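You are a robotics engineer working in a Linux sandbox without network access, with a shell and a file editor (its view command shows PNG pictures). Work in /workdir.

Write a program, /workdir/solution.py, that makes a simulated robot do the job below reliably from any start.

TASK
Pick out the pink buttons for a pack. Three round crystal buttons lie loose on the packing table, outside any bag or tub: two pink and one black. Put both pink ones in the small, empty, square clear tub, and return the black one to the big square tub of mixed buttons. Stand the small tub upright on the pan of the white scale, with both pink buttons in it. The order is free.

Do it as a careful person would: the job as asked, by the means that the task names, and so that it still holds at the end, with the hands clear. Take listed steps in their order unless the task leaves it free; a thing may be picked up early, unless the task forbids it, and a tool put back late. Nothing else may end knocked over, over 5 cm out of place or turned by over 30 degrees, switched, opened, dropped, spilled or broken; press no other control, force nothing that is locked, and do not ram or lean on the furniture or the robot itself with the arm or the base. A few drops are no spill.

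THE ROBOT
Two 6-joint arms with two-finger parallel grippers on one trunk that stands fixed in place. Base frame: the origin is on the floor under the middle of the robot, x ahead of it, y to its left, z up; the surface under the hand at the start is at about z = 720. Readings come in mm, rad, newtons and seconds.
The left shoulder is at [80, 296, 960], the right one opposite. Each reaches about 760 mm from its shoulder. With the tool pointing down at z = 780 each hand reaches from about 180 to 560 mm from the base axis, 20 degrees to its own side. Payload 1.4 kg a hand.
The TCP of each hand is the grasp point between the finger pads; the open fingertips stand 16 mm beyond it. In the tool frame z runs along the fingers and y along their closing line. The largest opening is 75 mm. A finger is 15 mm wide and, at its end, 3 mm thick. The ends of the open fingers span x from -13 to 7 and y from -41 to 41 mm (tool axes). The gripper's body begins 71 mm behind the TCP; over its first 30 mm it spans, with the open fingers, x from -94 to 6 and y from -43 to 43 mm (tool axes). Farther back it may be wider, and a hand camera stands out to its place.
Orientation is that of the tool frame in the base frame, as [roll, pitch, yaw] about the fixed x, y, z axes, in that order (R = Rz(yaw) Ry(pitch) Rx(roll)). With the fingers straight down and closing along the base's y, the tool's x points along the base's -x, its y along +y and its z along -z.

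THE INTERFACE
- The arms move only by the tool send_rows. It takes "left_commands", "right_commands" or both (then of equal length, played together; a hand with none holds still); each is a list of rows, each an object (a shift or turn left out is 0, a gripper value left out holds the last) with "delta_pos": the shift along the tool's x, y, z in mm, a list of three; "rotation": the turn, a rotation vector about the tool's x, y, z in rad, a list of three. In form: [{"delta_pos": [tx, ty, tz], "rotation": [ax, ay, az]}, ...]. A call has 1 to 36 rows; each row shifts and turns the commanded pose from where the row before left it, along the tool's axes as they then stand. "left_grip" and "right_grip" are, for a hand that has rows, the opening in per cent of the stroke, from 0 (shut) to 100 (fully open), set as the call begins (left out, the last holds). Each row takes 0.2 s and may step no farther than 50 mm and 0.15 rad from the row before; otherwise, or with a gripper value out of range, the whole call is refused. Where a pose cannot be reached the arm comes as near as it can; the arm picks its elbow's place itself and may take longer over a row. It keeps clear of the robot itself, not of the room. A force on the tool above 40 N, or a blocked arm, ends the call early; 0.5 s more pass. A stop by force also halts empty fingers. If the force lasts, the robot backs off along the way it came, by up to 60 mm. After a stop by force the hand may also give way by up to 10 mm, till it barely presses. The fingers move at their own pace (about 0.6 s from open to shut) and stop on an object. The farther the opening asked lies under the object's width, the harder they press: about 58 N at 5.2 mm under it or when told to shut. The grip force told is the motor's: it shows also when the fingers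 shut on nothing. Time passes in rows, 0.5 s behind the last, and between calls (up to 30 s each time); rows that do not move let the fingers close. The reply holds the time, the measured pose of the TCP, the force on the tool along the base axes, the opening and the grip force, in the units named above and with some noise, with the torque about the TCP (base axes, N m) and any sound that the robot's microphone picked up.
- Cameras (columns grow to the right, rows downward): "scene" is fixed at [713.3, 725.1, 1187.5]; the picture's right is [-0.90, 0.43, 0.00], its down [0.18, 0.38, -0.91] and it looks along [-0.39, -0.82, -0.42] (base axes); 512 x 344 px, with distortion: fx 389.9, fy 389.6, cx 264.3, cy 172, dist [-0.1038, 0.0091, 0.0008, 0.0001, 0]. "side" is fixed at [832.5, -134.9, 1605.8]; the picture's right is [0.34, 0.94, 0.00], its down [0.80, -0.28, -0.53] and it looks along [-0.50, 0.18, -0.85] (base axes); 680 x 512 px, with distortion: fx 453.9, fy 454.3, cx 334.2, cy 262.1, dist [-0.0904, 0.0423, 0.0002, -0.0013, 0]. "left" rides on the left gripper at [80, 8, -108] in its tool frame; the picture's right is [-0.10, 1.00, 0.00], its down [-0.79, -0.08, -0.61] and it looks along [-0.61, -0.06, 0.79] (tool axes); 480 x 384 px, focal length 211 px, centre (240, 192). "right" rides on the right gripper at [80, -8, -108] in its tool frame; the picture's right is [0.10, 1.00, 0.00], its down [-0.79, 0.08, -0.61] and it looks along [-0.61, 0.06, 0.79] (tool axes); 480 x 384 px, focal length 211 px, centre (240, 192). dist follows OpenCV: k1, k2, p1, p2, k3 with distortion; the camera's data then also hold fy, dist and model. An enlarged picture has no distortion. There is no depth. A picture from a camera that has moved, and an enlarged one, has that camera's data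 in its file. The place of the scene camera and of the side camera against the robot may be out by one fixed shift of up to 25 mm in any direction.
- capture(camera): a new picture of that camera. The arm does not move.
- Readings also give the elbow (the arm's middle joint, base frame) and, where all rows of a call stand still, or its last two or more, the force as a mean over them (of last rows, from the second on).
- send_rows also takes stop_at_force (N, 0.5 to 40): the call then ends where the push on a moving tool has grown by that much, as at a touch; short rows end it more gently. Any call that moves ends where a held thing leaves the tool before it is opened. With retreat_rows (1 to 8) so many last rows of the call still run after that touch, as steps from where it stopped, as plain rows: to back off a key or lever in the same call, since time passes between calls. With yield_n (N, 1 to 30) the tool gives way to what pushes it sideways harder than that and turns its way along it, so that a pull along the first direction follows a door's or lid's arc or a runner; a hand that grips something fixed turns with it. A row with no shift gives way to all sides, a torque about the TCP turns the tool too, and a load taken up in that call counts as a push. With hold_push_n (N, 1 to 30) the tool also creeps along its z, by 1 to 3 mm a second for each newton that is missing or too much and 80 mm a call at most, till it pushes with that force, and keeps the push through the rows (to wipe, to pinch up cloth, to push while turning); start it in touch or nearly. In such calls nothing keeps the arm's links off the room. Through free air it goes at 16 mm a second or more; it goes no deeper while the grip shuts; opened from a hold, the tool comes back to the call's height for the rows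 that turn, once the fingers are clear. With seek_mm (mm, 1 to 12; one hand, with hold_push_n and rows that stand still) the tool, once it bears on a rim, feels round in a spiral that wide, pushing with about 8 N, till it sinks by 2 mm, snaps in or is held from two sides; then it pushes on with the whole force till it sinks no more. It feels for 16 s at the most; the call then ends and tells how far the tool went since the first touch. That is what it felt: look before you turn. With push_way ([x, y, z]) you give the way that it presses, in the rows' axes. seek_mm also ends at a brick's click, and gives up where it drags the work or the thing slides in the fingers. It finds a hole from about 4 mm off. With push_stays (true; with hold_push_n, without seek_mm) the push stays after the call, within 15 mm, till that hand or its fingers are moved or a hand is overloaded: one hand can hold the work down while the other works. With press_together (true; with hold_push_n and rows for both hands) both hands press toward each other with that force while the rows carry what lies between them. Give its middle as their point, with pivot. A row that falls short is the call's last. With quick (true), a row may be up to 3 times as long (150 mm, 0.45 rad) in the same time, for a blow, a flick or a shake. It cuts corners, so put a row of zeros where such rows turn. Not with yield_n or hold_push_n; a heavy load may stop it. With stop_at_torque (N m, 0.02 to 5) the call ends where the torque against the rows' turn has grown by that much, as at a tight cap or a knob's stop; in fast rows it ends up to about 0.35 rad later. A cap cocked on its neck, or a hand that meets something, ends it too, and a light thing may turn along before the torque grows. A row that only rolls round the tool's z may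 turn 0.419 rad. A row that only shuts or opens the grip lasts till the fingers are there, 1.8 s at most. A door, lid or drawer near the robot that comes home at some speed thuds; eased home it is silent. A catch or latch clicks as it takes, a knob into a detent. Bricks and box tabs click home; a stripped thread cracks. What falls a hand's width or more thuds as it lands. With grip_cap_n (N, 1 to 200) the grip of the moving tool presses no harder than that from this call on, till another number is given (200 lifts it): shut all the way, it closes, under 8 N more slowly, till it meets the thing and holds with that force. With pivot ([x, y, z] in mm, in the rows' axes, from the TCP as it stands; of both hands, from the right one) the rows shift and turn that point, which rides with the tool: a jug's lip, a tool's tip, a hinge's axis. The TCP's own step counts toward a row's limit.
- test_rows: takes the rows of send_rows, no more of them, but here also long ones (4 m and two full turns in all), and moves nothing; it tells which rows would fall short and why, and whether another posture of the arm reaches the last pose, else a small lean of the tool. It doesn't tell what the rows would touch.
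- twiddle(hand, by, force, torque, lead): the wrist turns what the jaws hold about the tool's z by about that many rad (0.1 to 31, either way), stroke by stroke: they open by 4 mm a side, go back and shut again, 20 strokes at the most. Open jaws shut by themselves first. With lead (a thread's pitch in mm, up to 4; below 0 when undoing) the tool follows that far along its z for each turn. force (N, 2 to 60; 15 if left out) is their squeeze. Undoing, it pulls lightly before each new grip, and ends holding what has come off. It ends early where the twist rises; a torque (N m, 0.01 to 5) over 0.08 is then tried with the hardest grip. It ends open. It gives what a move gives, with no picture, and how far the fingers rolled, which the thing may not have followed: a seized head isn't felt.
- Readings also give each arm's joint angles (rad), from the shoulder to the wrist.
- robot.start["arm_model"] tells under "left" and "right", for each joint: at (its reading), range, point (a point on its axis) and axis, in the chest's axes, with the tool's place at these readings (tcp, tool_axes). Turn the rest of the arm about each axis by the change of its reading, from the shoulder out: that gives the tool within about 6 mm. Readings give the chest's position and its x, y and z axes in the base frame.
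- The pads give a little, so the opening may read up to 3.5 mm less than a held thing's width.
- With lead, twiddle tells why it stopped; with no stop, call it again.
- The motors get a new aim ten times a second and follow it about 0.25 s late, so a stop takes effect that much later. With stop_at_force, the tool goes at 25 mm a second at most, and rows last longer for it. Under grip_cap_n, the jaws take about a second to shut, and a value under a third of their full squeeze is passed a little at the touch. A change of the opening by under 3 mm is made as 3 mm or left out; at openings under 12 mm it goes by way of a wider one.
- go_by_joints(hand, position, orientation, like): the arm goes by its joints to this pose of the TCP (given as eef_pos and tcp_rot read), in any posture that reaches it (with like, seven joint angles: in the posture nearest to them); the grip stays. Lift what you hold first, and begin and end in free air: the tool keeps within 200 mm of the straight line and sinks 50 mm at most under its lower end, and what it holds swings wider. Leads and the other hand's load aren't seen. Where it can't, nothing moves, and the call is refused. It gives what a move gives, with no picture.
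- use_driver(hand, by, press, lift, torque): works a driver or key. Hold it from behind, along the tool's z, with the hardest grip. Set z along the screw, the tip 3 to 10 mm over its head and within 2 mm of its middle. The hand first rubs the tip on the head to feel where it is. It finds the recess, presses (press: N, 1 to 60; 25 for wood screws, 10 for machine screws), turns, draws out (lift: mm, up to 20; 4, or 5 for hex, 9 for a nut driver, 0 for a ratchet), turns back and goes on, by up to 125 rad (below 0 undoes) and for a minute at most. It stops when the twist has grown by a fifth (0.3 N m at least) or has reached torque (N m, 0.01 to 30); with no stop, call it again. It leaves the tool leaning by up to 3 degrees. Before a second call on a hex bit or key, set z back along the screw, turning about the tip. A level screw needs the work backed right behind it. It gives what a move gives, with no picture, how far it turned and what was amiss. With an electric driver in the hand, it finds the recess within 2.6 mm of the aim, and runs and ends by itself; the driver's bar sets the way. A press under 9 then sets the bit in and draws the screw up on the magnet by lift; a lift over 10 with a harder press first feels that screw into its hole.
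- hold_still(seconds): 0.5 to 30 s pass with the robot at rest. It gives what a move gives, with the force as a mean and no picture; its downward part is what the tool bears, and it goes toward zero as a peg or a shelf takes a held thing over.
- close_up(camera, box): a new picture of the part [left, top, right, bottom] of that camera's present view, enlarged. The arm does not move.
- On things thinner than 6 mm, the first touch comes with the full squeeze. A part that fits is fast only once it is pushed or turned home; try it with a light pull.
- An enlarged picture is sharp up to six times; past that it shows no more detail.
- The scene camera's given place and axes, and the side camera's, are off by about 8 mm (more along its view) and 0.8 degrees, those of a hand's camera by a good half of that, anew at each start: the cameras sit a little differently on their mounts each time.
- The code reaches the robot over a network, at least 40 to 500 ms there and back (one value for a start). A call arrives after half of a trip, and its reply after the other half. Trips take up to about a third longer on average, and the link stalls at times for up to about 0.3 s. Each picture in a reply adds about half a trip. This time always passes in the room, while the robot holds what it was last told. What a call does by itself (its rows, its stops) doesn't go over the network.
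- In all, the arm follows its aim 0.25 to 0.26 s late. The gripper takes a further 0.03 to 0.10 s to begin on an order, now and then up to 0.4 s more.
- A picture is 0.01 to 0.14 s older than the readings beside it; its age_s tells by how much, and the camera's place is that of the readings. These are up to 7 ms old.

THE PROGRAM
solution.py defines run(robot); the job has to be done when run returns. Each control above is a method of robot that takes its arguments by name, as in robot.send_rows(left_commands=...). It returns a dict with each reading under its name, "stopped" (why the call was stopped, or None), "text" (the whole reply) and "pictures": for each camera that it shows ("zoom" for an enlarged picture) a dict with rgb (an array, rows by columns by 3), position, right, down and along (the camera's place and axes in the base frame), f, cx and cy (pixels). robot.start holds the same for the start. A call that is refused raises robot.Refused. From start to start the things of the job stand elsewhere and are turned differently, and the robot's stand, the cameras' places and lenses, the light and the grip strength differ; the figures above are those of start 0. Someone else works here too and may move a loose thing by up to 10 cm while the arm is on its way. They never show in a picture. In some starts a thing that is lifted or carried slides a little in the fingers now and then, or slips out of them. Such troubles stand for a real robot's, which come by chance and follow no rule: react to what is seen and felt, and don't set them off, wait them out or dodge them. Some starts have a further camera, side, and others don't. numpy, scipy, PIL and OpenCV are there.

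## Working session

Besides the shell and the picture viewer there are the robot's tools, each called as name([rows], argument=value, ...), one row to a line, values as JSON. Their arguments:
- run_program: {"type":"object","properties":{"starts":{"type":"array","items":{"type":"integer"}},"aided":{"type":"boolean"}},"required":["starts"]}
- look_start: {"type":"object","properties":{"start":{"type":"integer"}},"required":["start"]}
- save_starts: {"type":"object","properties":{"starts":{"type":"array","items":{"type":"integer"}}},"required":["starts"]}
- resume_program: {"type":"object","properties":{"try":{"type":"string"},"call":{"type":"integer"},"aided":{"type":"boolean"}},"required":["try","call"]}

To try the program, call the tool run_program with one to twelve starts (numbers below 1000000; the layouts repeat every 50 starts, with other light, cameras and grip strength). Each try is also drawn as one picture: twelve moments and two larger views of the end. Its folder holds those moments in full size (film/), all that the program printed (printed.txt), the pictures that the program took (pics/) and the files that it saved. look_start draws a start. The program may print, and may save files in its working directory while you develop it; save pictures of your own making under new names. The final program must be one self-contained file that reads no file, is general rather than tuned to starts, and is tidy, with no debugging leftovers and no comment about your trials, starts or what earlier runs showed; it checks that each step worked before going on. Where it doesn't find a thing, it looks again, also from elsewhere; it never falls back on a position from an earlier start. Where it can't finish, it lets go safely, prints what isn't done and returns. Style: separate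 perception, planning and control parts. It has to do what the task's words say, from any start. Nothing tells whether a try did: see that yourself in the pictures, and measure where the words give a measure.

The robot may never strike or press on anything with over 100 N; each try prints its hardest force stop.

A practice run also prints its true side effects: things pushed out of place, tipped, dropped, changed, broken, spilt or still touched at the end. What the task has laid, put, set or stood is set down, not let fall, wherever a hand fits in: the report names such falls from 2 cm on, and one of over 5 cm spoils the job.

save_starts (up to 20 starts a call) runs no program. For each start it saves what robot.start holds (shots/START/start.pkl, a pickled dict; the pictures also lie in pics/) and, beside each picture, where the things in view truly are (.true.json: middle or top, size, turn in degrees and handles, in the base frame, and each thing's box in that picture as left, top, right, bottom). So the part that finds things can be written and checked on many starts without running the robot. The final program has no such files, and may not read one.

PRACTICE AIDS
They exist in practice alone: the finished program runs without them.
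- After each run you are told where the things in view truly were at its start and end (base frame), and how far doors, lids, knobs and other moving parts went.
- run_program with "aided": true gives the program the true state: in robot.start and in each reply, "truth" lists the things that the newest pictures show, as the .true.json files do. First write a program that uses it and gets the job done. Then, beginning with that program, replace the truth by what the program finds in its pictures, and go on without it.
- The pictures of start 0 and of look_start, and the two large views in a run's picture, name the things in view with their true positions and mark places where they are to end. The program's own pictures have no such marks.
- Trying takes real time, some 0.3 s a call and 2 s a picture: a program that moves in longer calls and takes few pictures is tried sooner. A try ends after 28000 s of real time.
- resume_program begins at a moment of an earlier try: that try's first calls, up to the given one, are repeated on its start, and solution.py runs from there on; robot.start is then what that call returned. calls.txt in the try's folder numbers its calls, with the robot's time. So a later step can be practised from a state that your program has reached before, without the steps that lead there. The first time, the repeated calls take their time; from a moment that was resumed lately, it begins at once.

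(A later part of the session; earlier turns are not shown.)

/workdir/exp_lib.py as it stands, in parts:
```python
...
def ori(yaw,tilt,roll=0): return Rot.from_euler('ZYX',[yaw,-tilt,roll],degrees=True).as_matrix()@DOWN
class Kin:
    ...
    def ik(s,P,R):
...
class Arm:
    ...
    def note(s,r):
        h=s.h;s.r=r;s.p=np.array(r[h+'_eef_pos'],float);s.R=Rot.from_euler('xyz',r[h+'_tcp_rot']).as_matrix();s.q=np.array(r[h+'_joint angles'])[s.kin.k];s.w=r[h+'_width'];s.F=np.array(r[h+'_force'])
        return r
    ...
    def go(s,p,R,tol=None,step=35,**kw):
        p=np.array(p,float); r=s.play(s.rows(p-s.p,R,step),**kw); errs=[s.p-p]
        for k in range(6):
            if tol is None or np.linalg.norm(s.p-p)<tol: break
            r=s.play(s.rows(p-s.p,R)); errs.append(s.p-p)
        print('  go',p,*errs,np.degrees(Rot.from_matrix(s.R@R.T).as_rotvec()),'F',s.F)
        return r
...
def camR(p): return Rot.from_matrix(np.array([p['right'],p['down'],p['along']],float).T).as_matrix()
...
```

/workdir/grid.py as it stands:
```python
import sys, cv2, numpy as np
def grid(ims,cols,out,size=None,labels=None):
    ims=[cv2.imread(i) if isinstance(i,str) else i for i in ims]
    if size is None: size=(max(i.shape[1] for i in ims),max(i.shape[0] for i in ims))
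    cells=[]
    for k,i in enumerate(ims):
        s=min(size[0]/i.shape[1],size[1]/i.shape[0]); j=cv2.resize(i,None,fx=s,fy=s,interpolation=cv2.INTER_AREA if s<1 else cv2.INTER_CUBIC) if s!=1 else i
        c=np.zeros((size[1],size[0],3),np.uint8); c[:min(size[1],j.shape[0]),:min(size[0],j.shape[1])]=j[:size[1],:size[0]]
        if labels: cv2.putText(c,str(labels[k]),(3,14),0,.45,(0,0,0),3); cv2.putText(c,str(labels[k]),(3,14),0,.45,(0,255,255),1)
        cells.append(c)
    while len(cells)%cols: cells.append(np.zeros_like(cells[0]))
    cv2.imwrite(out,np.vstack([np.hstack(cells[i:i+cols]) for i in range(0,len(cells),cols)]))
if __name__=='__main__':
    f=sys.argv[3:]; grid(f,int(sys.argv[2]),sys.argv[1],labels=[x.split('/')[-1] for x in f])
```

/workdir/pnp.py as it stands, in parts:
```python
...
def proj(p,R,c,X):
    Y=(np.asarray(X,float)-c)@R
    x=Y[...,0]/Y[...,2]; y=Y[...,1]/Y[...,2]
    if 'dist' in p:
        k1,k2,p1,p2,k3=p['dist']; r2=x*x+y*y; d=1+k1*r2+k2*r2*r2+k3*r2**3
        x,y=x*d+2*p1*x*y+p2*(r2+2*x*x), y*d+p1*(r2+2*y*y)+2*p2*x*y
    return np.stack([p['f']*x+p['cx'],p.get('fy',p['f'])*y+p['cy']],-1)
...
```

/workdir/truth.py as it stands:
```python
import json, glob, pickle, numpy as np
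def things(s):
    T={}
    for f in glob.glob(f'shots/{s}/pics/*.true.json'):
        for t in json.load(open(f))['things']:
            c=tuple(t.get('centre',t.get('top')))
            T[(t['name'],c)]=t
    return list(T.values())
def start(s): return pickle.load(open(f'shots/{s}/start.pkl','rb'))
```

```bash
cd /workdir; cat runs/005_start0/printed.txt | cut -c1-230
```

```text
  go [280. 400. 950.] [-0.6  1.9  3.7] [ 0.7 -0.3  0.3] F [ 2.2 -0.5  2. ]
  go [ 280. -400.  950.] [-3.9  1.6 -0.2] [-0.5  0.5 -0.4] F [-5.   2.3 -3.4]
BUTTON [464. 252. 723.] left tilt 0 [0.8 0.5]
  go [465.  251.9 880. ] [-1.7 -2.6 -1. ] [-0.6 -0.  -0.3] F [-9.5  2.8 -1.5]
  go [465.  251.9 764. ] [ 3.5 -3.2  5.6] [ 0.3 -0.5 -0.9] [ 0.2 -0.  -0. ] F [ 3.2 -1.   0.5]
  see cam [  79.7   10.  -108.9] X [462.8 252.3 722.5] bysize [467.7 251.2 712.7] err fw -1.6 lat 0.6 low 747.1001032571675
  go [463.7 252.2 751.1] [-0.6 -0.1 -0.7] [ 0.2  0.1 -0. ] F [ 3.5 -0.2  0.3]
   !! ["stopped in row 5 (left hand): the force on the tool changed by as much as was asked; the commanded pose now lies on the row's line, as far along as the tool got"]
  touch [ -0.7   0.8 -11.2] at [462.4 252.9 739.2] F [ 1.1 -0.5  0.1]
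  see cam [  79.7   10.  -109.7] X [461.  252.6 725.7] bysize [467.2 251.  715.6] err fw -0.3 lat -0.5 low 723.1752203958556
  grip 0 -> 0.0 18.5 [463.  252.6 741.3] [-3.8 -0.1  1.6]
  go [463.  252.6 791.3] [-3.8  1.  -8.9] [0.4 1.3 0.1] F [ 0.8 -0.4 -1.9]
  lifted w 0.0 18.7
  truth [([464.0, 252.0, 723.0], 0)] tip read [457.9 253.8 768.9]
  go [463.  252.6 753.3] [11.2 -1.2 17.6] [-4.1  0.7 -4.1] [-3.9  0.6 -2.7] [-1.1 -0.2 -3.1] [-0.5 -0.3 -2.3] [ 0.8  0.  -0.1] [-0.1  0.2 -0. ] F [ 2.5  0.1 -0.8]
   !! ["stopped in row 7 (left hand): the force on the tool changed by as much as was asked; the commanded pose now lies on the row's line, as far along as the tool got"]
  touch [ 3.9 -1.  -7.1] at [467.7 251.6 746.1] F [ 0.3 -0.4 -1.3]
  grip 30 -> 29.9 0.1 [467.8 251.7 746. ] [-0.2  0.4 -0.7]
  go [467.8 251.7 826. ] [-2.7  1.5 -6. ] [-0.   0.5  0.1] F [ 6.4 -1.7 -2.6]
BUTTON [464. 252. 723.] left tilt 15 [1.  0.9]
  go [464.7 251.9 829.7] [ 2.8 -1.   4. ] [-0.1 -0.3 -0. ] F [ 7.5 -1.3 -1.1]
  go [464.7 251.9 764.7] [5.1 0.2 9.2] [ 0.4 -0.   0.2] [ 0.1 -0.2  0. ] F [-2.6  0.7  2. ]
  see cam [  79.2    9.9 -108.1] X [462.4 252.2 722.5] bysize [471.1 250.3 711.6] err fw -3.7 lat -0.0 low 747.6251746928559
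  go [461.4 252.3 752.9] [-0.1  0.3 -0.5] [0.  0.4 0.1] F [0.9 0.5 1.4]
   !! ["stopped in row 9 (left hand): the force on the tool changed by as much as was asked; the commanded pose now lies on the row's line, as far along as the tool got"]
  touch [ -0.6  -1.2 -15.6] at [460.7 251.4 736.8] F [ 1.5  0.4 -0.5]
  see cam [  84.3    9.6 -118.4] X [464.  249.3 722. ] bysize [461.3 249.9 724.7] err fw 2.6 lat -1.7 low 719.5462311933987
  go [463.7 250.6 746.8] [-6.   0.9 -6.6] [-0.4 -0.1 -0.9] [-0.1  0.2  0.2] F [ 2.4  0.  -3.3]
   !! ["stopped in row 5 (left hand): the force on the tool changed by as much as was asked; the commanded pose now lies on the row's line, as far along as the tool got"]
  touch [ 4.9 -0.4 -1.5] at [468.2 250.1 744.4] F [ 0.5 -0.8  0. ]
  see cam [  79.3    9.9 -108.6] X [456.1 252.  729.6] bysize [468.4 249.3 716.5] err fw -13.4 lat 0.5 low 727.0932889753876
  go [450.  252.6 754.4] [ 1.2  0.3 -2.4] [-0.6 -0.2 -1.1] [-0.  0.  0.] F [ 3.5  0.4 -2.1]
   !! ["stopped in row 10 (left hand): the force on the tool changed by as much as was asked; the commanded pose now lies on the row's line, as far along as the tool got"]
  touch [  3.7  -0.4 -16.7] at [453.1 252.  736.6] F [-1.1  0.5 -0.1]
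  see cam [  85.     9.7 -119.7] X [464.  250.1 721.8] bysize [458.8 251.2 726.3] err fw 9.9 lat -0.6 low 719.2817869636509
  go [459.1 250.6 746.6] [-1.   0.7 -0.4] [-0.1 -0.2  0. ] F [-2.3  0.8 -0.9]
   !! ["stopped in row 3 (left hand): the force on the tool changed by as much as was asked; the commanded pose now lies on the row's line, as far along as the tool got"]
  touch [ 0.1  0.3 -0.5] at [458.2 251.6 745.7] F [-1.7  0.   0.6]
  see cam [  79.4    9.8 -108.7] X [453.8 253.5 730.9] bysize [467.8 250.6 716.9] err fw -5.6 lat 1.4 low 728.425174692856
  go [452.7 253.3 755.7] [ 1.  -1.1 -6.2] [ 0.2 -0.9  2.6] [-0.8 -0.1  1.5] [-0.5  0.1  1.6] [ 0.6 -0.   1.5] [1.2 0.2 1.1] [-0.1  0.4  0.6] [-0.1 -0.1  0. ] F [-6.6  0.2  1.5]
   !! ["stopped in row 10 (left hand): the force on the tool changed by as much as was asked; the commanded pose now lies on the row's line, as far along as the tool got"]
  touch [  2.4  -0.7 -19.6] at [455.  253.  736.7] F [-0.6  0.7  1.3]
  see cam [  85.     9.9 -119.3] X [463.9 250.4 721.9] bysize [460.  251.2 725.4] err fw 8.1 lat -1.6 low 719.420062173861
  go [460.5 251.2 746.7] [-4.6  1.3 -5.1] [ 0.1  0.  -1. ] [ 0.1  0.3 -0.1] F [-0.2 -0.2 -2.3]
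   !! ["stopped in row 4 (left hand): the force on the tool changed by as much as was asked; the commanded pose now lies on the row's line, as far along as the tool got"]
  touch [ 3.9 -0.5 -0.2] at [464.5 250.7 745.5] F [-0.4  0.6  0.5]
  grip 0 -> 0.0 33.1 [464.6 250.4 745.5] [-2.3  0.4  0.8]
  go [464.6 250.4 795.5] [-4.4  0.9 -7.9] [0.  0.7 0.1] F [ 1.7  0.2 -2.6]
  lifted w 0.0 32.7
  truth [([464.0, 252.0, 723.0], 0)] tip read [462.6 251.  774.3]
  go [464.6 250.4 757.5] [ 8.6 -1.2 14.7] [-1.5  0.2 -1.6] [-0.6  0.1 -1.9] [0.1 0.2 0. ] F [ 1.9 -0.3  1.2]
   !! ["stopped in row 9 (left hand): the force on the tool changed by as much as was asked; the commanded pose now lies on the row's line, as far along as the tool got"]
  touch [  1.5   0.  -14. ] at [465.5 250.5 741.6] F [-0.1  0.3 -1.7]
  grip 30 -> 29.9 0.1 [465.  248.1 742.3] [-0.2 -1.1  0.8]
  go [465.  248.1 822.3] [-0.2  2.1 -8.2] [ 0.4  0.7 -0.1] F [-0.9 -0.2 -2.3]
BUTTON [464. 252. 723.] left tilt 30 [0.7 0.7]
  go [460.4 252.4 829.4] [ 1.7 -1.6  3. ] [ 0.2 -0.5  0.1] F [ 6.6 -0.8 -1.8]
  go [460.4 252.4 764.4] [ 1.9 -1.   7.5] [-1.2  0.7 -1.2] [ 0.  -0.  -0.1] F [-4.5  0.2  3. ]
  see cam [  79.     9.8 -108.1] X [462.3 254.9 722.5] bysize [472.1 253.1 715. ] err fw -1.5 lat 2.1 low 745.8443735873343
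  go [458.  255.4 751.2] [1.2 0.3 1.9] [1.4 0.3 0.8] [-1.8 -0.4 -1.3] [-2.4  0.1 -1.7] [-0.3  0.7 -0.9] [-0.   0.1 -0.1] F [-5.2  0.   1.1]
   !! ["stopped in row 8 (left hand): the force on the tool changed by as much as was asked; the commanded pose now lies on the row's line, as far along as the tool got"]
  touch [  0.1   0.2 -14.6] at [457.8 256.3 735.7] F [0.1 0.  0.1]
  see cam [  79.6   10.1 -110. ] X [464.6 254.1 720.8] bysize [470.9 252.8 717.3] err fw 2.7 lat -1.3 low 718.3330173466829
  go [460.2 254.4 745.7] [-2.8  1.1 -5.9] [-2.2  0.1 -1.2] [-0.1  0.4 -0.3] [-0.1  0.1  0. ] F [ 1.3 -0.4 -2. ]
   !! ["stopped in row 4 (left hand): the force on the tool changed by as much as was asked; the commanded pose now lies on the row's line, as far along as the tool got"]
  touch [ 4.1 -1.  -0.2] at [464.2 253.8 745.2] F [-0.2 -0.2 -2.1]
  see cam [  79.2    9.7 -108.4] X [450.  255.3 730.4] bysize [471.1 250.8 717.1] err fw -18.8 lat -0.2 low 727.8754980145496
  go [441.4 256.9 755.2] [ 2.6 -0.2 -2.3] [ 0.3 -0.4  0.4] [-0.1 -0.2  0.1] F [ 3.9  0.5 -2.9]
   !! ["stopped in row 10 (left hand): the force on the tool changed by as much as was asked; the commanded pose now lies on the row's line, as far along as the tool got"]
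  touch [  0.5  -0.1 -19.8] at [442.2 256.4 735.8] F [1.5 0.  0.7]
  see cam [  79.8   10.3 -110.6] X [463.5 253.  721. ] bysize [471.7 251.4 717. ] err fw 17.1 lat -0.9 low 718.4647052135423
  go [458.6 253.6 745.8] [-6.2  0.7 -2. ] [ 5.4 -0.2  4.9] [ 2.7 -0.7  1.6] [-1.9  0.3 -1. ] [-2.5  0.4 -1.7] [-0.2  0.1 -0.6] [-0.   0.2 -0.2] F [-2.7 -0.2  1.8]
   !! ["stopped in row 6 (left hand): the force on the tool changed by as much as was asked; the commanded pose now lies on the row's line, as far along as the tool got"]
  touch [-0.7  0.8 -9.4] at [457.7 254.5 735.8] F [-1.2 -0.9  0. ]
  see cam [  79.5   10.2 -109.7] X [464.5 253.2 720.9] bysize [471.2 251.9 717.2] err fw 2.7 lat -0.5 low 718.4293721384772
  go [461.  252.9 745.8] [-4.4  0.2 -7. ] [0.6 0.4 1.1] [ 0.1 -0.1 -0.3] F [ 0.  -0.1 -2.5]
   !! ["stopped in row 8 (left hand): the force on the tool changed by as much as was asked; the commanded pose now lies on the row's line, as far along as the tool got"]
  touch [  4.9  -0.6 -10.8] at [466.5 252.7 736.1] F [-0.1 -1.2 -0.7]
  see cam [  79.6   10.3 -110.4] X [465.2 252.7 721.3] bysize [471.5 251.4 717.8] err fw -5.8 lat -0.2 low 718.7844711157036
  go [455.8 253.8 746.1] [ 0.7 -1.  -0.9] [-0.2 -0.4 -0.1] [-0.1  0.1  0.2] F [ 1.9  0.1 -3.4]
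   !! ["stopped in row 8 (left hand): the force on the tool changed by as much as was asked; the commanded pose now lies on the row's line, as far along as the tool got"]
  touch [  2.   -0.2 -10.2] at [457.6 253.2 735.8] F [1.  0.3 0.2]
  grip 0 -> 0.0 27.5 [456.8 254.4 736.1] [ 1.3 -0.4  0.3]
  go [456.8 254.4 786.1] [-4.6  0.5 -6.7] [ 0.2  1.  -0.1] F [-0.7 -0.3 -3.2]
  lifted w 0.0 27.3
  truth [([485.0, 254.0, 723.0], 0)] tip read [457.8 254.2 767.1]
  go [456.8 254.4 748.1] [ 7.2 -0.6 10.7] [-1.4 -0.6 -0.8] [ 0.1  0.2 -0.1] F [ 1.3 -0.7  1.8]
   !! ["stopped in row 7 (left hand): the force on the tool changed by as much as was asked; the commanded pose now lies on the row's line, as far along as the tool got"]
  touch [  0.7  -0.7 -11.8] at [456.1 253.1 735.5] F [-0.6 -0.8  0.3]
  grip 30 -> 29.9 0.0 [454.8 244.3 736. ] [-0.7 -2.1  2.2]
  go [454.8 244.3 816. ] [-2.8  8.7 -6.3] [1.7 0.5 0.8] F [ 0.8  1.  -1.5]
BUTTON [464. 252. 723.] left tilt 40 [0.5 0.5]
  go [457.6 252.8 828.5] [ 2.9 -2.7  1.9] [-0.  -0.1  0.4] F [ 4.8 -1.8 -2.7]
  go [457.6 252.8 763.5] [3.3 0.9 7.9] [-2.1  1.  -3.2] [-1.4 -1.  -2.7] [-1.1 -0.3 -2.4] [-1.6  0.2 -2.4] [-0.7  0.4 -0.7] [0.1 0.3 0. ] F [-1.9 -1.5 -2.8]
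  vision failed [(np.float64(331.63235294117646), np.int64(150))] ((247.52239757691694, 75.45895106009883), 65)
  grip 0 -> 0.0 0.1 [457.8 253.  764. ] [ 1.  -0.7 -0.3]
  go [457.8 253.  814. ] [-1.1 -0.1 -0.2] [ 0.  -0.2 -0.1] F [ 0.8 -0.3 -2.8]
  lifted w 0.0 0.0
  truth [([485.0, 254.0, 723.0], 0)] tip read [464.6 252.  802.8]
  go [457.8 253.  776. ] [ 5.4 -1.1  9.6] [ 0.8 -0.2 -0.3] [-0.  -0.2 -0. ] F [-0.1  0.5  2.3]
  touch [ -0.4   0.1 -30.4] at [458.2 252.9 745.3] F [ 0.5 -0.1  2.7]
  grip 30 -> 29.9 0.2 [459.2 252.9 746.1] [0.4 0.3 1.7]
  go [459.2 252.9 826.1] [-4.4  0.3 -9.2] [ 0.1  1.1 -0.1] F [-2.8  0.7 -2.5]
  go [408.4 253.2 880. ] [0.1 0.4 5.8] [-0.2 -0.6  0.2] F [-5.8  0.  -1.8]
  go [280. 400. 950.] [ 0.9 -2.3 -4.2] [-0.4  1.   0.2] F [ 2.3 -0.5 -1. ]
BUTTON [312. -59. 723.] right tilt 0 [0.9 0.7]
  go [312.7 -58.3 880. ] [ 0.7 -0.2 -0.5] [ 0.  -0.3 -0.2] F [-4.3 -4.7 -1.6]
  go [312.7 -58.3 764. ] [1.6 0.8 4.2] [-1.3 -1.8 -2.2] [-1.  -0.3 -1. ] [-0.3  0.1 -0. ] F [ 0.1 -1.8  0.9]
  see cam [  81.1   -4.  -100.1] X [313.6 -72.  722.5] bysize [315.2 -70.8 718.7] err fw -6.8 lat -11.0 low 746.9752203958556
  go [314.4 -71.2 751. ] [0.1 2.7 2. ] [-0.4  0.9  0.1] [ 0.1 -0.  -0.1] F [-1.4 -0.8  1.5]
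   !! ["stopped in row 9 (right hand): the force on the tool changed by as much as was asked; the commanded pose now lies on the row's line, as far along as the tool got"]
  touch [ -0.7  -0.9 -13. ] at [313.3 -71.2 738.1] F [0.6 1.4 0. ]
  see cam [  82.    -3.9 -101.2] X [313.9 -72.3 724.6] bysize [316.1 -70.1 720.2] err fw 0.8 lat -1.3 low 722.0654955388696
  grip 0 -> 13.0 16.5 [313.7 -72.  737.9] [ 0.3  0.6 -1.5]
  go [313.7 -72.  787.9] [-3.2 -3.1 -5.4] [-0.6  0.7 -0. ] F [ 2.5  2.  -3.3]
  lifted w 13.0 16.8
  truth [([308.0, -62.0, 767.0], 1)] tip read [309.6 -75.9 769. ]
  go [313.7 -72.  749.9] [ 6.2  5.1 11.1] [-2.  -2.4 -2.9] [-2.4 -2.2 -3. ] [-0.7 -0.2 -1.5] [-0.2  0.1  0.1] F [-0.1  0.1 -0.3]
   !! ["stopped in row 4 (right hand): the force on the tool changed by as much as was asked; the commanded pose now lies on the row's line, as far along as the tool got"]
  touch [ 0.6  0.4 -2.7] at [313.6 -71.8 745.7] F [-0.7  0.4  0.3]
  grip 30 -> 30.2 0.1 [314.2 -71.4 746.4] [-1.4 -2.3  0.1]
  go [314.2 -71.4 826.4] [-0.8 -0.6 -4.4] [-0.5  0.4  0.2] F [-2.4 -1.7 -2.8]
BUTTON [312. -59. 723.] right tilt 15 [0.7 0.8]
  go [312.5 -58.5 829.7] [3.4 1.6 3.1] [ 0.6 -0.1  0.1] F [ 5.1  4.1 -1.1]
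  go [312.5 -58.5 764.7] [-0.7  0.   5.5] [-3.3 -2.5 -3.3] [ 0.9  0.2 -1.9] [ 0.7  0.3 -0.8] [-0.1  0.  -0.1] F [ 0.3  0.4 -1.4]
  vision failed [(np.float64(107.02112676056338), np.int64(185)), (np.float64(330.31481481481484), np.int64(204))] None
  grip 0 -> 0.0 25.8 [313.2 -58.6 764.8] [ 0.3  0.9 -0.2]
  go [313.2 -58.6 814.8] [-1.7 -1.2 -4. ] [-0.5  0.4  0.2] F [-0.1 -0.4 -3.3]
  lifted w 0.0 25.9
  truth [([311.0, -61.0, 723.0], 0)] tip read [313.2 -58.2 797.5]
  go [313.2 -58.6 776.8] [ 6.2  5.7 10.4] [-0.3 -0.1 -1.1] [ 0.  -0.2 -0.1] F [0.8 0.4 1.8]
  touch [ -1.4  -0.7 -30.2] at [311.5 -59.4 745.5] F [0.2 0.  1.8]
  grip 30 -> 29.9 0.1 [311.4 -60.  745.2] [-1.1 -0.4  2.2]
  go [311.4 -60.  825.2] [-3.5 -3.6 -8.7] [-0.9  1.   0.1] F [-0.5  0.3 -2.1]
BUTTON [312. -59. 723.] right tilt 30 [0.4 0.5]
  go [309.3 -61.5 829.4] [2.  2.6 5. ] [0.4 0.1 0. ] F [3.9 2.1 0.3]
  go [309.3 -61.5 764.4] [2.6 1.7 4.2] [ 1.4 -0.3 -0.3] [ 0.  -0.2 -0.1] F [0.6 0.7 1.7]
  vision failed [(np.float64(107.33132530120481), np.int64(186)), (np.float64(330.5), np.int64(204))] None
  grip 0 -> 0.0 30.8 [310.2 -61.7 763.7] [-0.7 -0.4  1.8]
  go [310.2 -61.7 813.7] [-3.6 -3.3 -7.4] [-0.9  0.6  0.1] F [ 1.9  2.5 -3.7]
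  lifted w 0.0 30.7
  truth [([311.0, -61.0, 723.0], 0)] tip read [310.7 -61.1 794. ]
  go [310.2 -61.7 775.7] [3.7 4.9 8.6] [-0.8 -0.9 -0.4] [ 0.1  0.2 -0.2] F [-1.1 -1.1  0.2]
  touch [  0.2  -0.3 -30.5] at [309.6 -62.9 744.8] F [-0.9  0.7  2.1]
  grip 30 -> 29.9 0.1 [309.3 -62.8 744.6] [-0.1 -1.   2.3]
  go [309.3 -62.8 824.6] [-3.1 -2.2 -5.9] [-0.5  0.8 -0. ] F [ 0.2 -2.1 -3.6]
BUTTON [312. -59. 723.] right tilt 40 [0.2 0.3]
  go [307.3 -63.5 828.5] [2.1 1.6 2.6] [ 0.2  0.2 -0.1] F [ 3.   2.4 -1.3]
  go [307.3 -63.5 763.5] [0.9 1.8 4.7] [-0.   0.9 -0.8] [-0.  -0.2 -0. ] F [-0.2 -0.6  3.1]
  vision failed [(np.float64(107.12650602409639), np.int64(186)), (np.float64(330.47058823529414), np.int64(204))] None
  grip 0 -> 0.0 19.3 [307.9 -62.7 762.1] [1.6 0.8 1.9]
  go [307.9 -62.7 812.1] [-3.2 -4.2 -6.7] [-0.8  0.7  0.1] F [-1.6 -0.3 -5. ]
  lifted w 0.0 18.6
  truth [([311.0, -61.0, 723.0], 0)] tip read [310.3 -61.6 794.3]
  go [307.9 -62.7 774.1] [4.3 3.2 7.2] [-1.1 -1.7 -1.5] [-0.4  0.1 -0.7] [ 0.3 -0.1 -0.1] F [ 0.  -0.3  1. ]
  touch [  1.1   1.2 -28.4] at [308.6 -61.4 745. ] F [0.5 0.2 1.1]
  grip 30 -> 29.9 0.1 [309.2 -61.4 745.2] [ 1.2 -0.3  2.4]
  go [309.2 -61.4 825.2] [-3.  -2.5 -5.7] [-0.4  0.6 -0.1] F [ 2.5  1.5 -4. ]
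  go [304.3 -63.9 880. ] [2.2 0.4 4.6] [ 0. -1. -0.] F [-3.2 -2.1 -0.7]
  go [ 280. -400.  950.] [-1.9  4.2 -3.2] [ 0.4  0.3 -0.3] F [-5.1  2.3 -3. ]
BUTTON [608. 242. 723.] left tilt 30 [1.  0.9]
  go [604.4 242.4 880. ] [-2.2  0.7  3.9] [-0.1 -0.1 -0.2] F [-4.7  1.4 -0.7]
  go [604.4 242.4 764.4] [ 6.3 -0.9  5.6] [-0.3  0.4 -1.7] [-0.1 -0.   0. ] F [-1.1  0.2  2.2]
  vision failed [(np.float64(331.56060606060606), np.int64(150))] ((205.43144746111741, 50.074703300276376), 71)
  grip 0 -> 0.0 32.1 [602.9 242.9 760.6] [-0.8  1.1  1. ]
  go [602.9 242.9 810.6] [ -6.1   0.5 -16.1] [0.2 1.6 0.2] F [-0.9  0.3 -2.8]
  lifted w 0.0 32.7
  truth [([608.0, 242.0, 723.0], 0)] tip read [602.3 242.8 782.2]
  go [602.9 242.9 772.6] [ 9.4 -1.6 23.8] [-4.   0.2 -4.4] [-2.1  0.1 -3.8] [-0.7  0.5 -1.8] [0.1 0.4 0.1] F [-5.1  0.2  0.9]
   !! ["stopped in row 3 (left hand): the force on the tool changed by as much as was asked; the commanded pose now lies on the row's line, as far along as the tool got"]
  touch [ 0.3 -0.3 -3.5] at [602.5 243.1 767.3] F [-0.4 -0.1 -1.1]
  grip 30 -> 29.9 0.2 [603.2 243.4 767.6] [ 2.5 -0.1 -1. ]
  go [603.2 243.4 847.6] [-2.   0.5 -9. ] [ 0.1  0.6 -0.2] F [ 1.  -0.1 -1.9]
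BUTTON [608. 242. 723.] left tilt 40 [1.1 1.3]
  go [601.6 242.7 828.5] [ 1.7 -0.2  3.1] [ 0.2  0.3 -0.2] F [ 7.   0.4 -1.7]
  go [601.6 242.7 763.5] [ 7.7 -0.4 17.3] [-1.4 -0.4 -1.8] [-1.8  0.3 -2.7] [-3.1 -0.1 -3.2] [ 1.  -0.4  0.3] [-0.  -0.2 -0.1] F [ 1.5 -0.9 -0.7]
  vision failed [(np.float64(331.74285714285713), np.int64(150))] None
  grip 0 -> 0.0 32.7 [601.5 241.4 763.3] [0.6 1.2 1.2]
  go [601.5 241.4 813.3] [ -3.    1.7 -12.3] [ 0.2  1.1 -0. ] F [-1.3  0.7 -2.3]
  lifted w 0.0 32.6
  truth [([608.0, 242.0, 723.0], 0)] tip read [606.2 242.3 789.9]
  go [601.5 241.4 775.3] [10.2 -0.2 23. ] [-3.7 -0.4 -5.1] [-3.5 -0.1 -4.8] [-1.9  0.8 -3.3] [ 0.  -0.3 -1.9] [-0.  -0.1  0. ] F [0.  0.3 0. ]
   !! ["stopped in row 3 (left hand): the force on the tool changed by as much as was asked; the commanded pose now lies on the row's line, as far along as the tool got"]
  touch [ 2.3 -0.5  1.1] at [603.8 240.6 774.5] F [-0.5  0.7 -0.2]
  grip 30 -> 29.9 0.0 [603.8 240.3 774.4] [0.8 0.2 0.2]
  go [603.8 240.3 854.4] [ -3.8   0.6 -10.4] [ 0.   1.1 -0. ] F [-5.2  1.2 -1.4]
  go [510.  240.9 880. ] [ 2.7  1.7 11.3] [-0.2 -1.4 -0.1] F [-6.8  0.9 -1. ]
  go [280. 400. 950.] [ 4.  -3.2 -1.1] [0.1 0.4 0. ] F [5.3 0.7 0.8]
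```

```bash
cd /workdir; python3 - <<'E'
import pickle
from grid import grid
log=pickle.load(open('runs/005_start0/log.pkl','rb'))
L=log[:26]
grid([l[4]['pictures']['zoom']['rgb'][:,:,::-1] for l in L],5,'v/a.png',size=(360,288),labels=[str(l[:3]) for l in L])
E
grep -E "BUTTON|lifted|grip 0|truth" runs/005_start2/printed.txt | cut -c1-150 | head -48
```

```text
BUTTON [390. 339. 723.] left tilt 0 [1.  0.7]
  grip 0 -> 0.0 21.2 [385.2 340.1 740.6] [ 0.6 -1.  -1.3]
  lifted w 0.0 21.6
  truth [([390.0, 340.0, 723.0], 0)] tip read [380.2 338.5 773.9]
BUTTON [390. 339. 723.] left tilt 15 [0.6 0.7]
  grip 0 -> 12.7 16.9 [391.9 338.1 740.5] [ 0.6  0.1 -0.3]
  lifted w 12.7 16.4
  truth [([385.0, 337.0, 767.0], 2)] tip read [389.  337.6 772.4]
BUTTON [390. 339. 723.] left tilt 30 [0.3 0.4]
  grip 0 -> 12.7 16.3 [388.  337.1 746.4] [0.7 0.4 1.2]
  lifted w 12.7 17.8
  truth [([381.0, 336.0, 768.0], 2)] tip read [387.5 338.7 779.6]
BUTTON [390. 339. 723.] left tilt 40 [0.2 0.2]
  grip 0 -> 0.0 28.8 [377.9 338.5 749.4] [ 2.4  0.5 -2. ]
  lifted w 0.0 29.6
  truth [([401.0, 341.0, 723.0], 0)] tip read [380.8 339.2 784.9]
BUTTON [403. -29. 723.] right tilt 0 [0.6 0.4]
  grip 0 -> 0.0 26.0 [388.2 -25.1 759.2] [-2.5 -2.5 -0.5]
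  lifted w 0.0 26.0
  truth [([403.0, -29.0, 723.0], 0)] tip read [384.9 -29.1 789.2]
BUTTON [403. -29. 723.] right tilt 15 [1.1 0.8]
  grip 0 -> 12.7 17.4 [397.3 -18.4 742.1] [4.6 4.3 1.3]
  lifted w 12.7 17.3
  truth [([398.0, -33.0, 766.0], 1)] tip read [394.4 -20.5 772.1]
BUTTON [403. -29. 723.] right tilt 30 [0.8 0.9]
  grip 0 -> 12.4 16.0 [400.  -16.5 744.6] [-1.2  0.5  0.6]
  lifted w 12.4 15.5
  truth [([403.0, -30.0, 765.0], 2)] tip read [402.4 -16.2 774.9]
BUTTON [403. -29. 723.] right tilt 40 [0.6 0.7]
  grip 0 -> 0.0 17.8 [404.4 -14.1 748.6] [ 0.8 -0.3 -0.7]
  lifted w 0.0 18.3
  truth [([405.0, -26.0, 723.0], 0)] tip read [408.4 -11.1 779.9]
BUTTON [567. 340. 723.] left tilt 15 [0.8 0.6]
  grip 0 -> 0.0 30.9 [553.  343.2 761.3] [-2.8 -0.6  0.1]
  lifted w 0.0 30.2
  truth [([567.0, 340.0, 723.0], 0)] tip read [553.4 343.5 792.2]
BUTTON [567. 340. 723.] left tilt 30 [1.2 1.1]
  grip 0 -> 0.0 26.7 [561.3 342.2 748.6] [-3.7 -0.9  1.7]
  lifted w 0.0 27.3
  truth [([573.0, 339.0, 723.0], 0)] tip read [561.7 342.8 774.3]
BUTTON [567. 340. 723.] left tilt 40 [1. 1.]
  grip 0 -> 0.0 19.4 [697.9 341.5 751.3] [-1.7 -0.4  1.3]
  lifted w 0.0 19.3
  truth [([573.0, 339.0, 723.0], 0)] tip read [705.7 341.2 790.9]
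```

View /workdir/v/a.png

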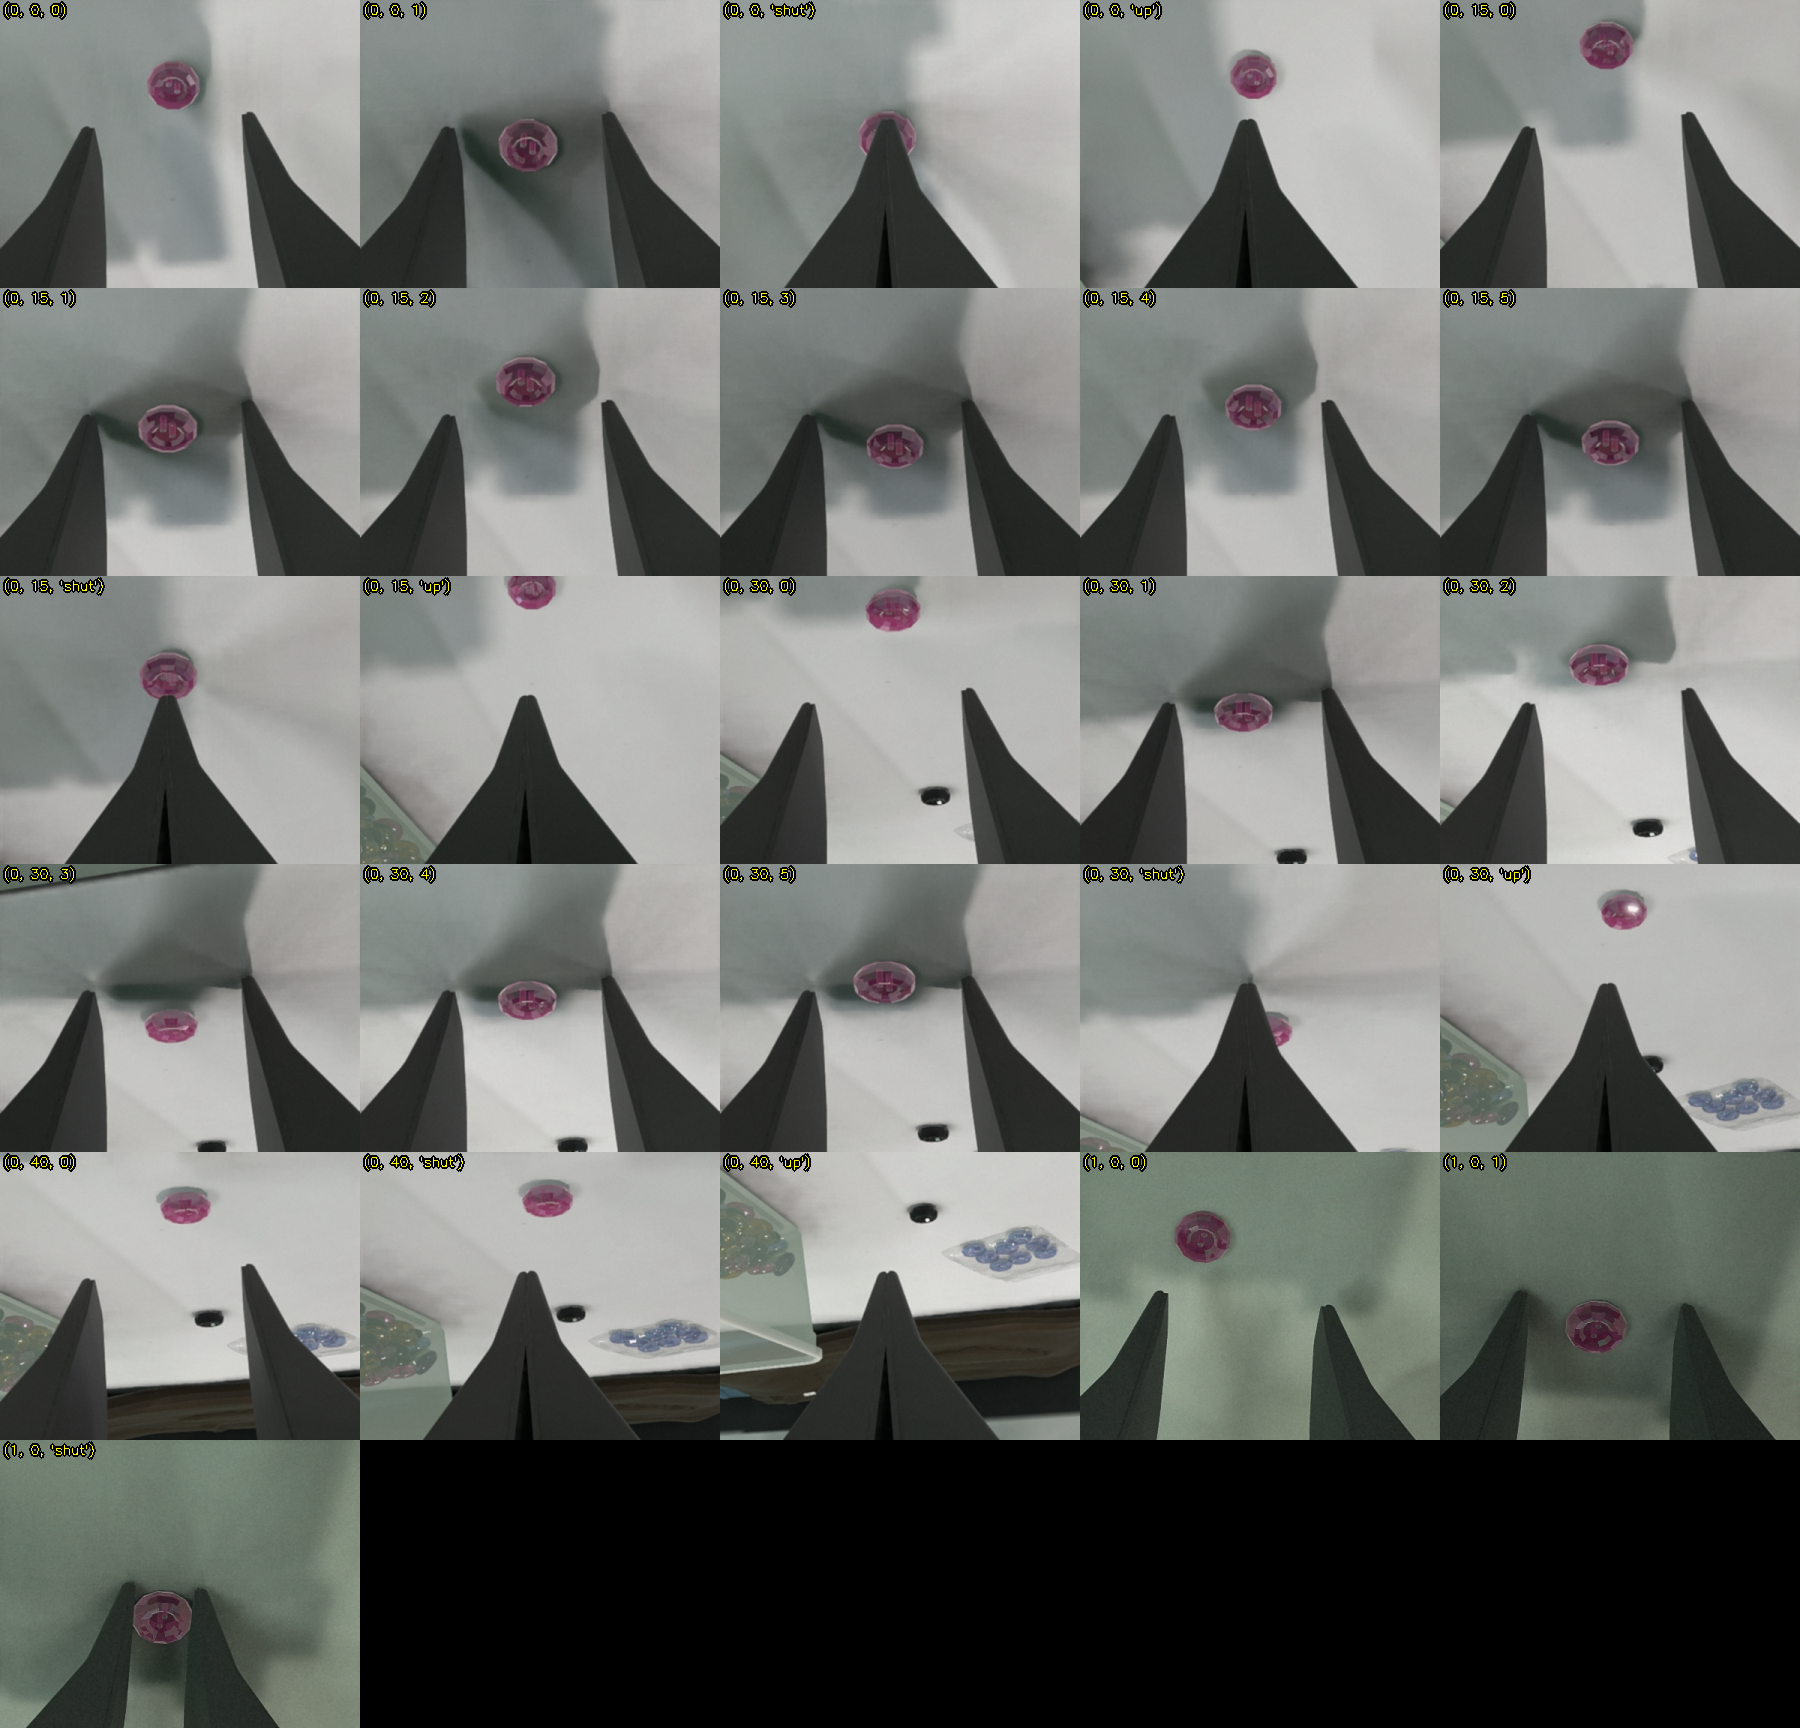

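```bash
cd /workdir; python3 - <<'E'
from truth import *; from pnp import *
from scipy.optimize import least_squares
obs={'top front right':[(0,'side',(81,232)),(6,'scene',(42,112)),(7,'side',(11,275))],'bottom front right':[(0,'side',(84,262)),(6,'scene',(45,128)),(7,'side',(16,299))],'top back right':[(0,'side',(78,165)),(6,'scene',(35,50))]}
for k,o in obs.items():
    P=[(start(s)['pictures'][c],u) for s,c,u in o]
    f=least_squares(lambda X:np.concatenate([proj(p,camR(p),p['position'],X)-u for p,u in P]),[100,-400,850]); print(k,f.x.round(),f.fun.round(1))
E
cat > exp_main.py <<'E'
def run(robot):
    import exp_quiet
E
cat > exp_main.py <<'E'
import builtins
OUT=[]
def print(*a): OUT.append(' '.join(str(x) for x in a))
def run(robot):
    A={h:Arm(robot,h) for h in('left','right')}; log=[]
    def shot(tag,h,boxes):
        a=A[h]; r=robot.hold_still(seconds=.5); a.note(r)
        pics=[(robot.capture(camera=h) if b is None else robot.close_up(camera=h,box=b)) for b in boxes]
        log.append((tag,h,{k:v for k,v in r.items() if k not in('truth','text','pictures')},[list(p['pictures'].values())[0] for p in pics],sum([p['truth'] for p in pics],[])))
    T=robot.start['truth']; B=[np.array(t['centre']) for t in T if t['name']=='crystal button' and t['foot_top_z'][1]==725]
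    small=[np.array(t['centre']) for t in T if t['name']=='small tub'][0]
    big=[np.array(t['centre']) for t in T if t['name']=='square tub'][0]
    SG={'left':1,'right':-1}
    def park(h): A[h].go([250,430*SG[h],980],ori(25*SG[h],0),grip=75)
    park('left');park('right')
    for cam in('scene','side'):
        p=robot.start['pictures'][cam]; H,W=p['rgb'].shape[:2]
        log.append(('fixed',cam,None,[robot.capture(camera=cam)['pictures'][cam]],[]))
    for h in A:
        sg=SG[h];a=A[h]
        for k,(p,y,t) in enumerate([((280,220,1000),0,0),((440,240,1000),0,22),((380,90,1010),-40,15)]):
            a.go([p[0],p[1]*sg,p[2]],ori(y*sg,t),grip=75); shot('survey',h,[None,[0,0,240,192],[240,0,480,192]]+([[160,110,320,238]] if k==0 else []))
        for X,kind in [(b,'button') for b in B if (b[1]>80)==(h=='left')]+[(small,'small'),(big,'big')]:
            az=np.degrees(np.arctan2(X[1]-300*sg,X[0]-60)); d=np.array([np.cos(np.radians(az)),np.sin(np.radians(az)),0])
            for tilt in(0,10,20,30,38,45):
                R=ori(az,tilt); P=np.array([X[0],X[1],850.])+d*{'button':-10,'small':30,'big':-70}[kind]
                if a.kin.ik(P,R)[1][0]>.1 and (P+R@[100,0,-110])[0]>150: break
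            else: continue
            if kind=='small' and (P+R@[100,0,-110])[0]<170: continue
            a.go((P+a.p)/2+[0,0,10],ori(az,max(tilt,10))); a.go(P,R,grip=34 if kind=='button' else 13); shot(kind,h,[None,[120,30,360,222]])
            if kind=='button' and np.linalg.norm((X-big)[:2])>190 and np.linalg.norm((X-small)[:2])>130 and tilt<25:
                a.go([X[0],X[1],765],R,tol=3); shot('low',h,[[180,110,300,206]]); a.go(P,R)
        a.go([330,250*sg,900],ori(0,10)); park(h)
    st={k:v for k,v in robot.start.items() if k!='pictures'}
    pickle.dump((st,log),open('log.pkl','wb')); open('out.txt','w').write('\n'.join(OUT))
E
cat exp_lib.py exp_main.py > solution.py
```

```text
top front right [ 159. -430.  870.] [ 6.9  0.8 -6.4  1.7 -1.5 -1.2]
bottom front right [ 186. -444.  838.] [ 4.7 -8.4 -8.4  3.8  2.7  3.1]
top back right [  50. -398.  957.] [ 4.  -2.7 -4.8  3.2]
```

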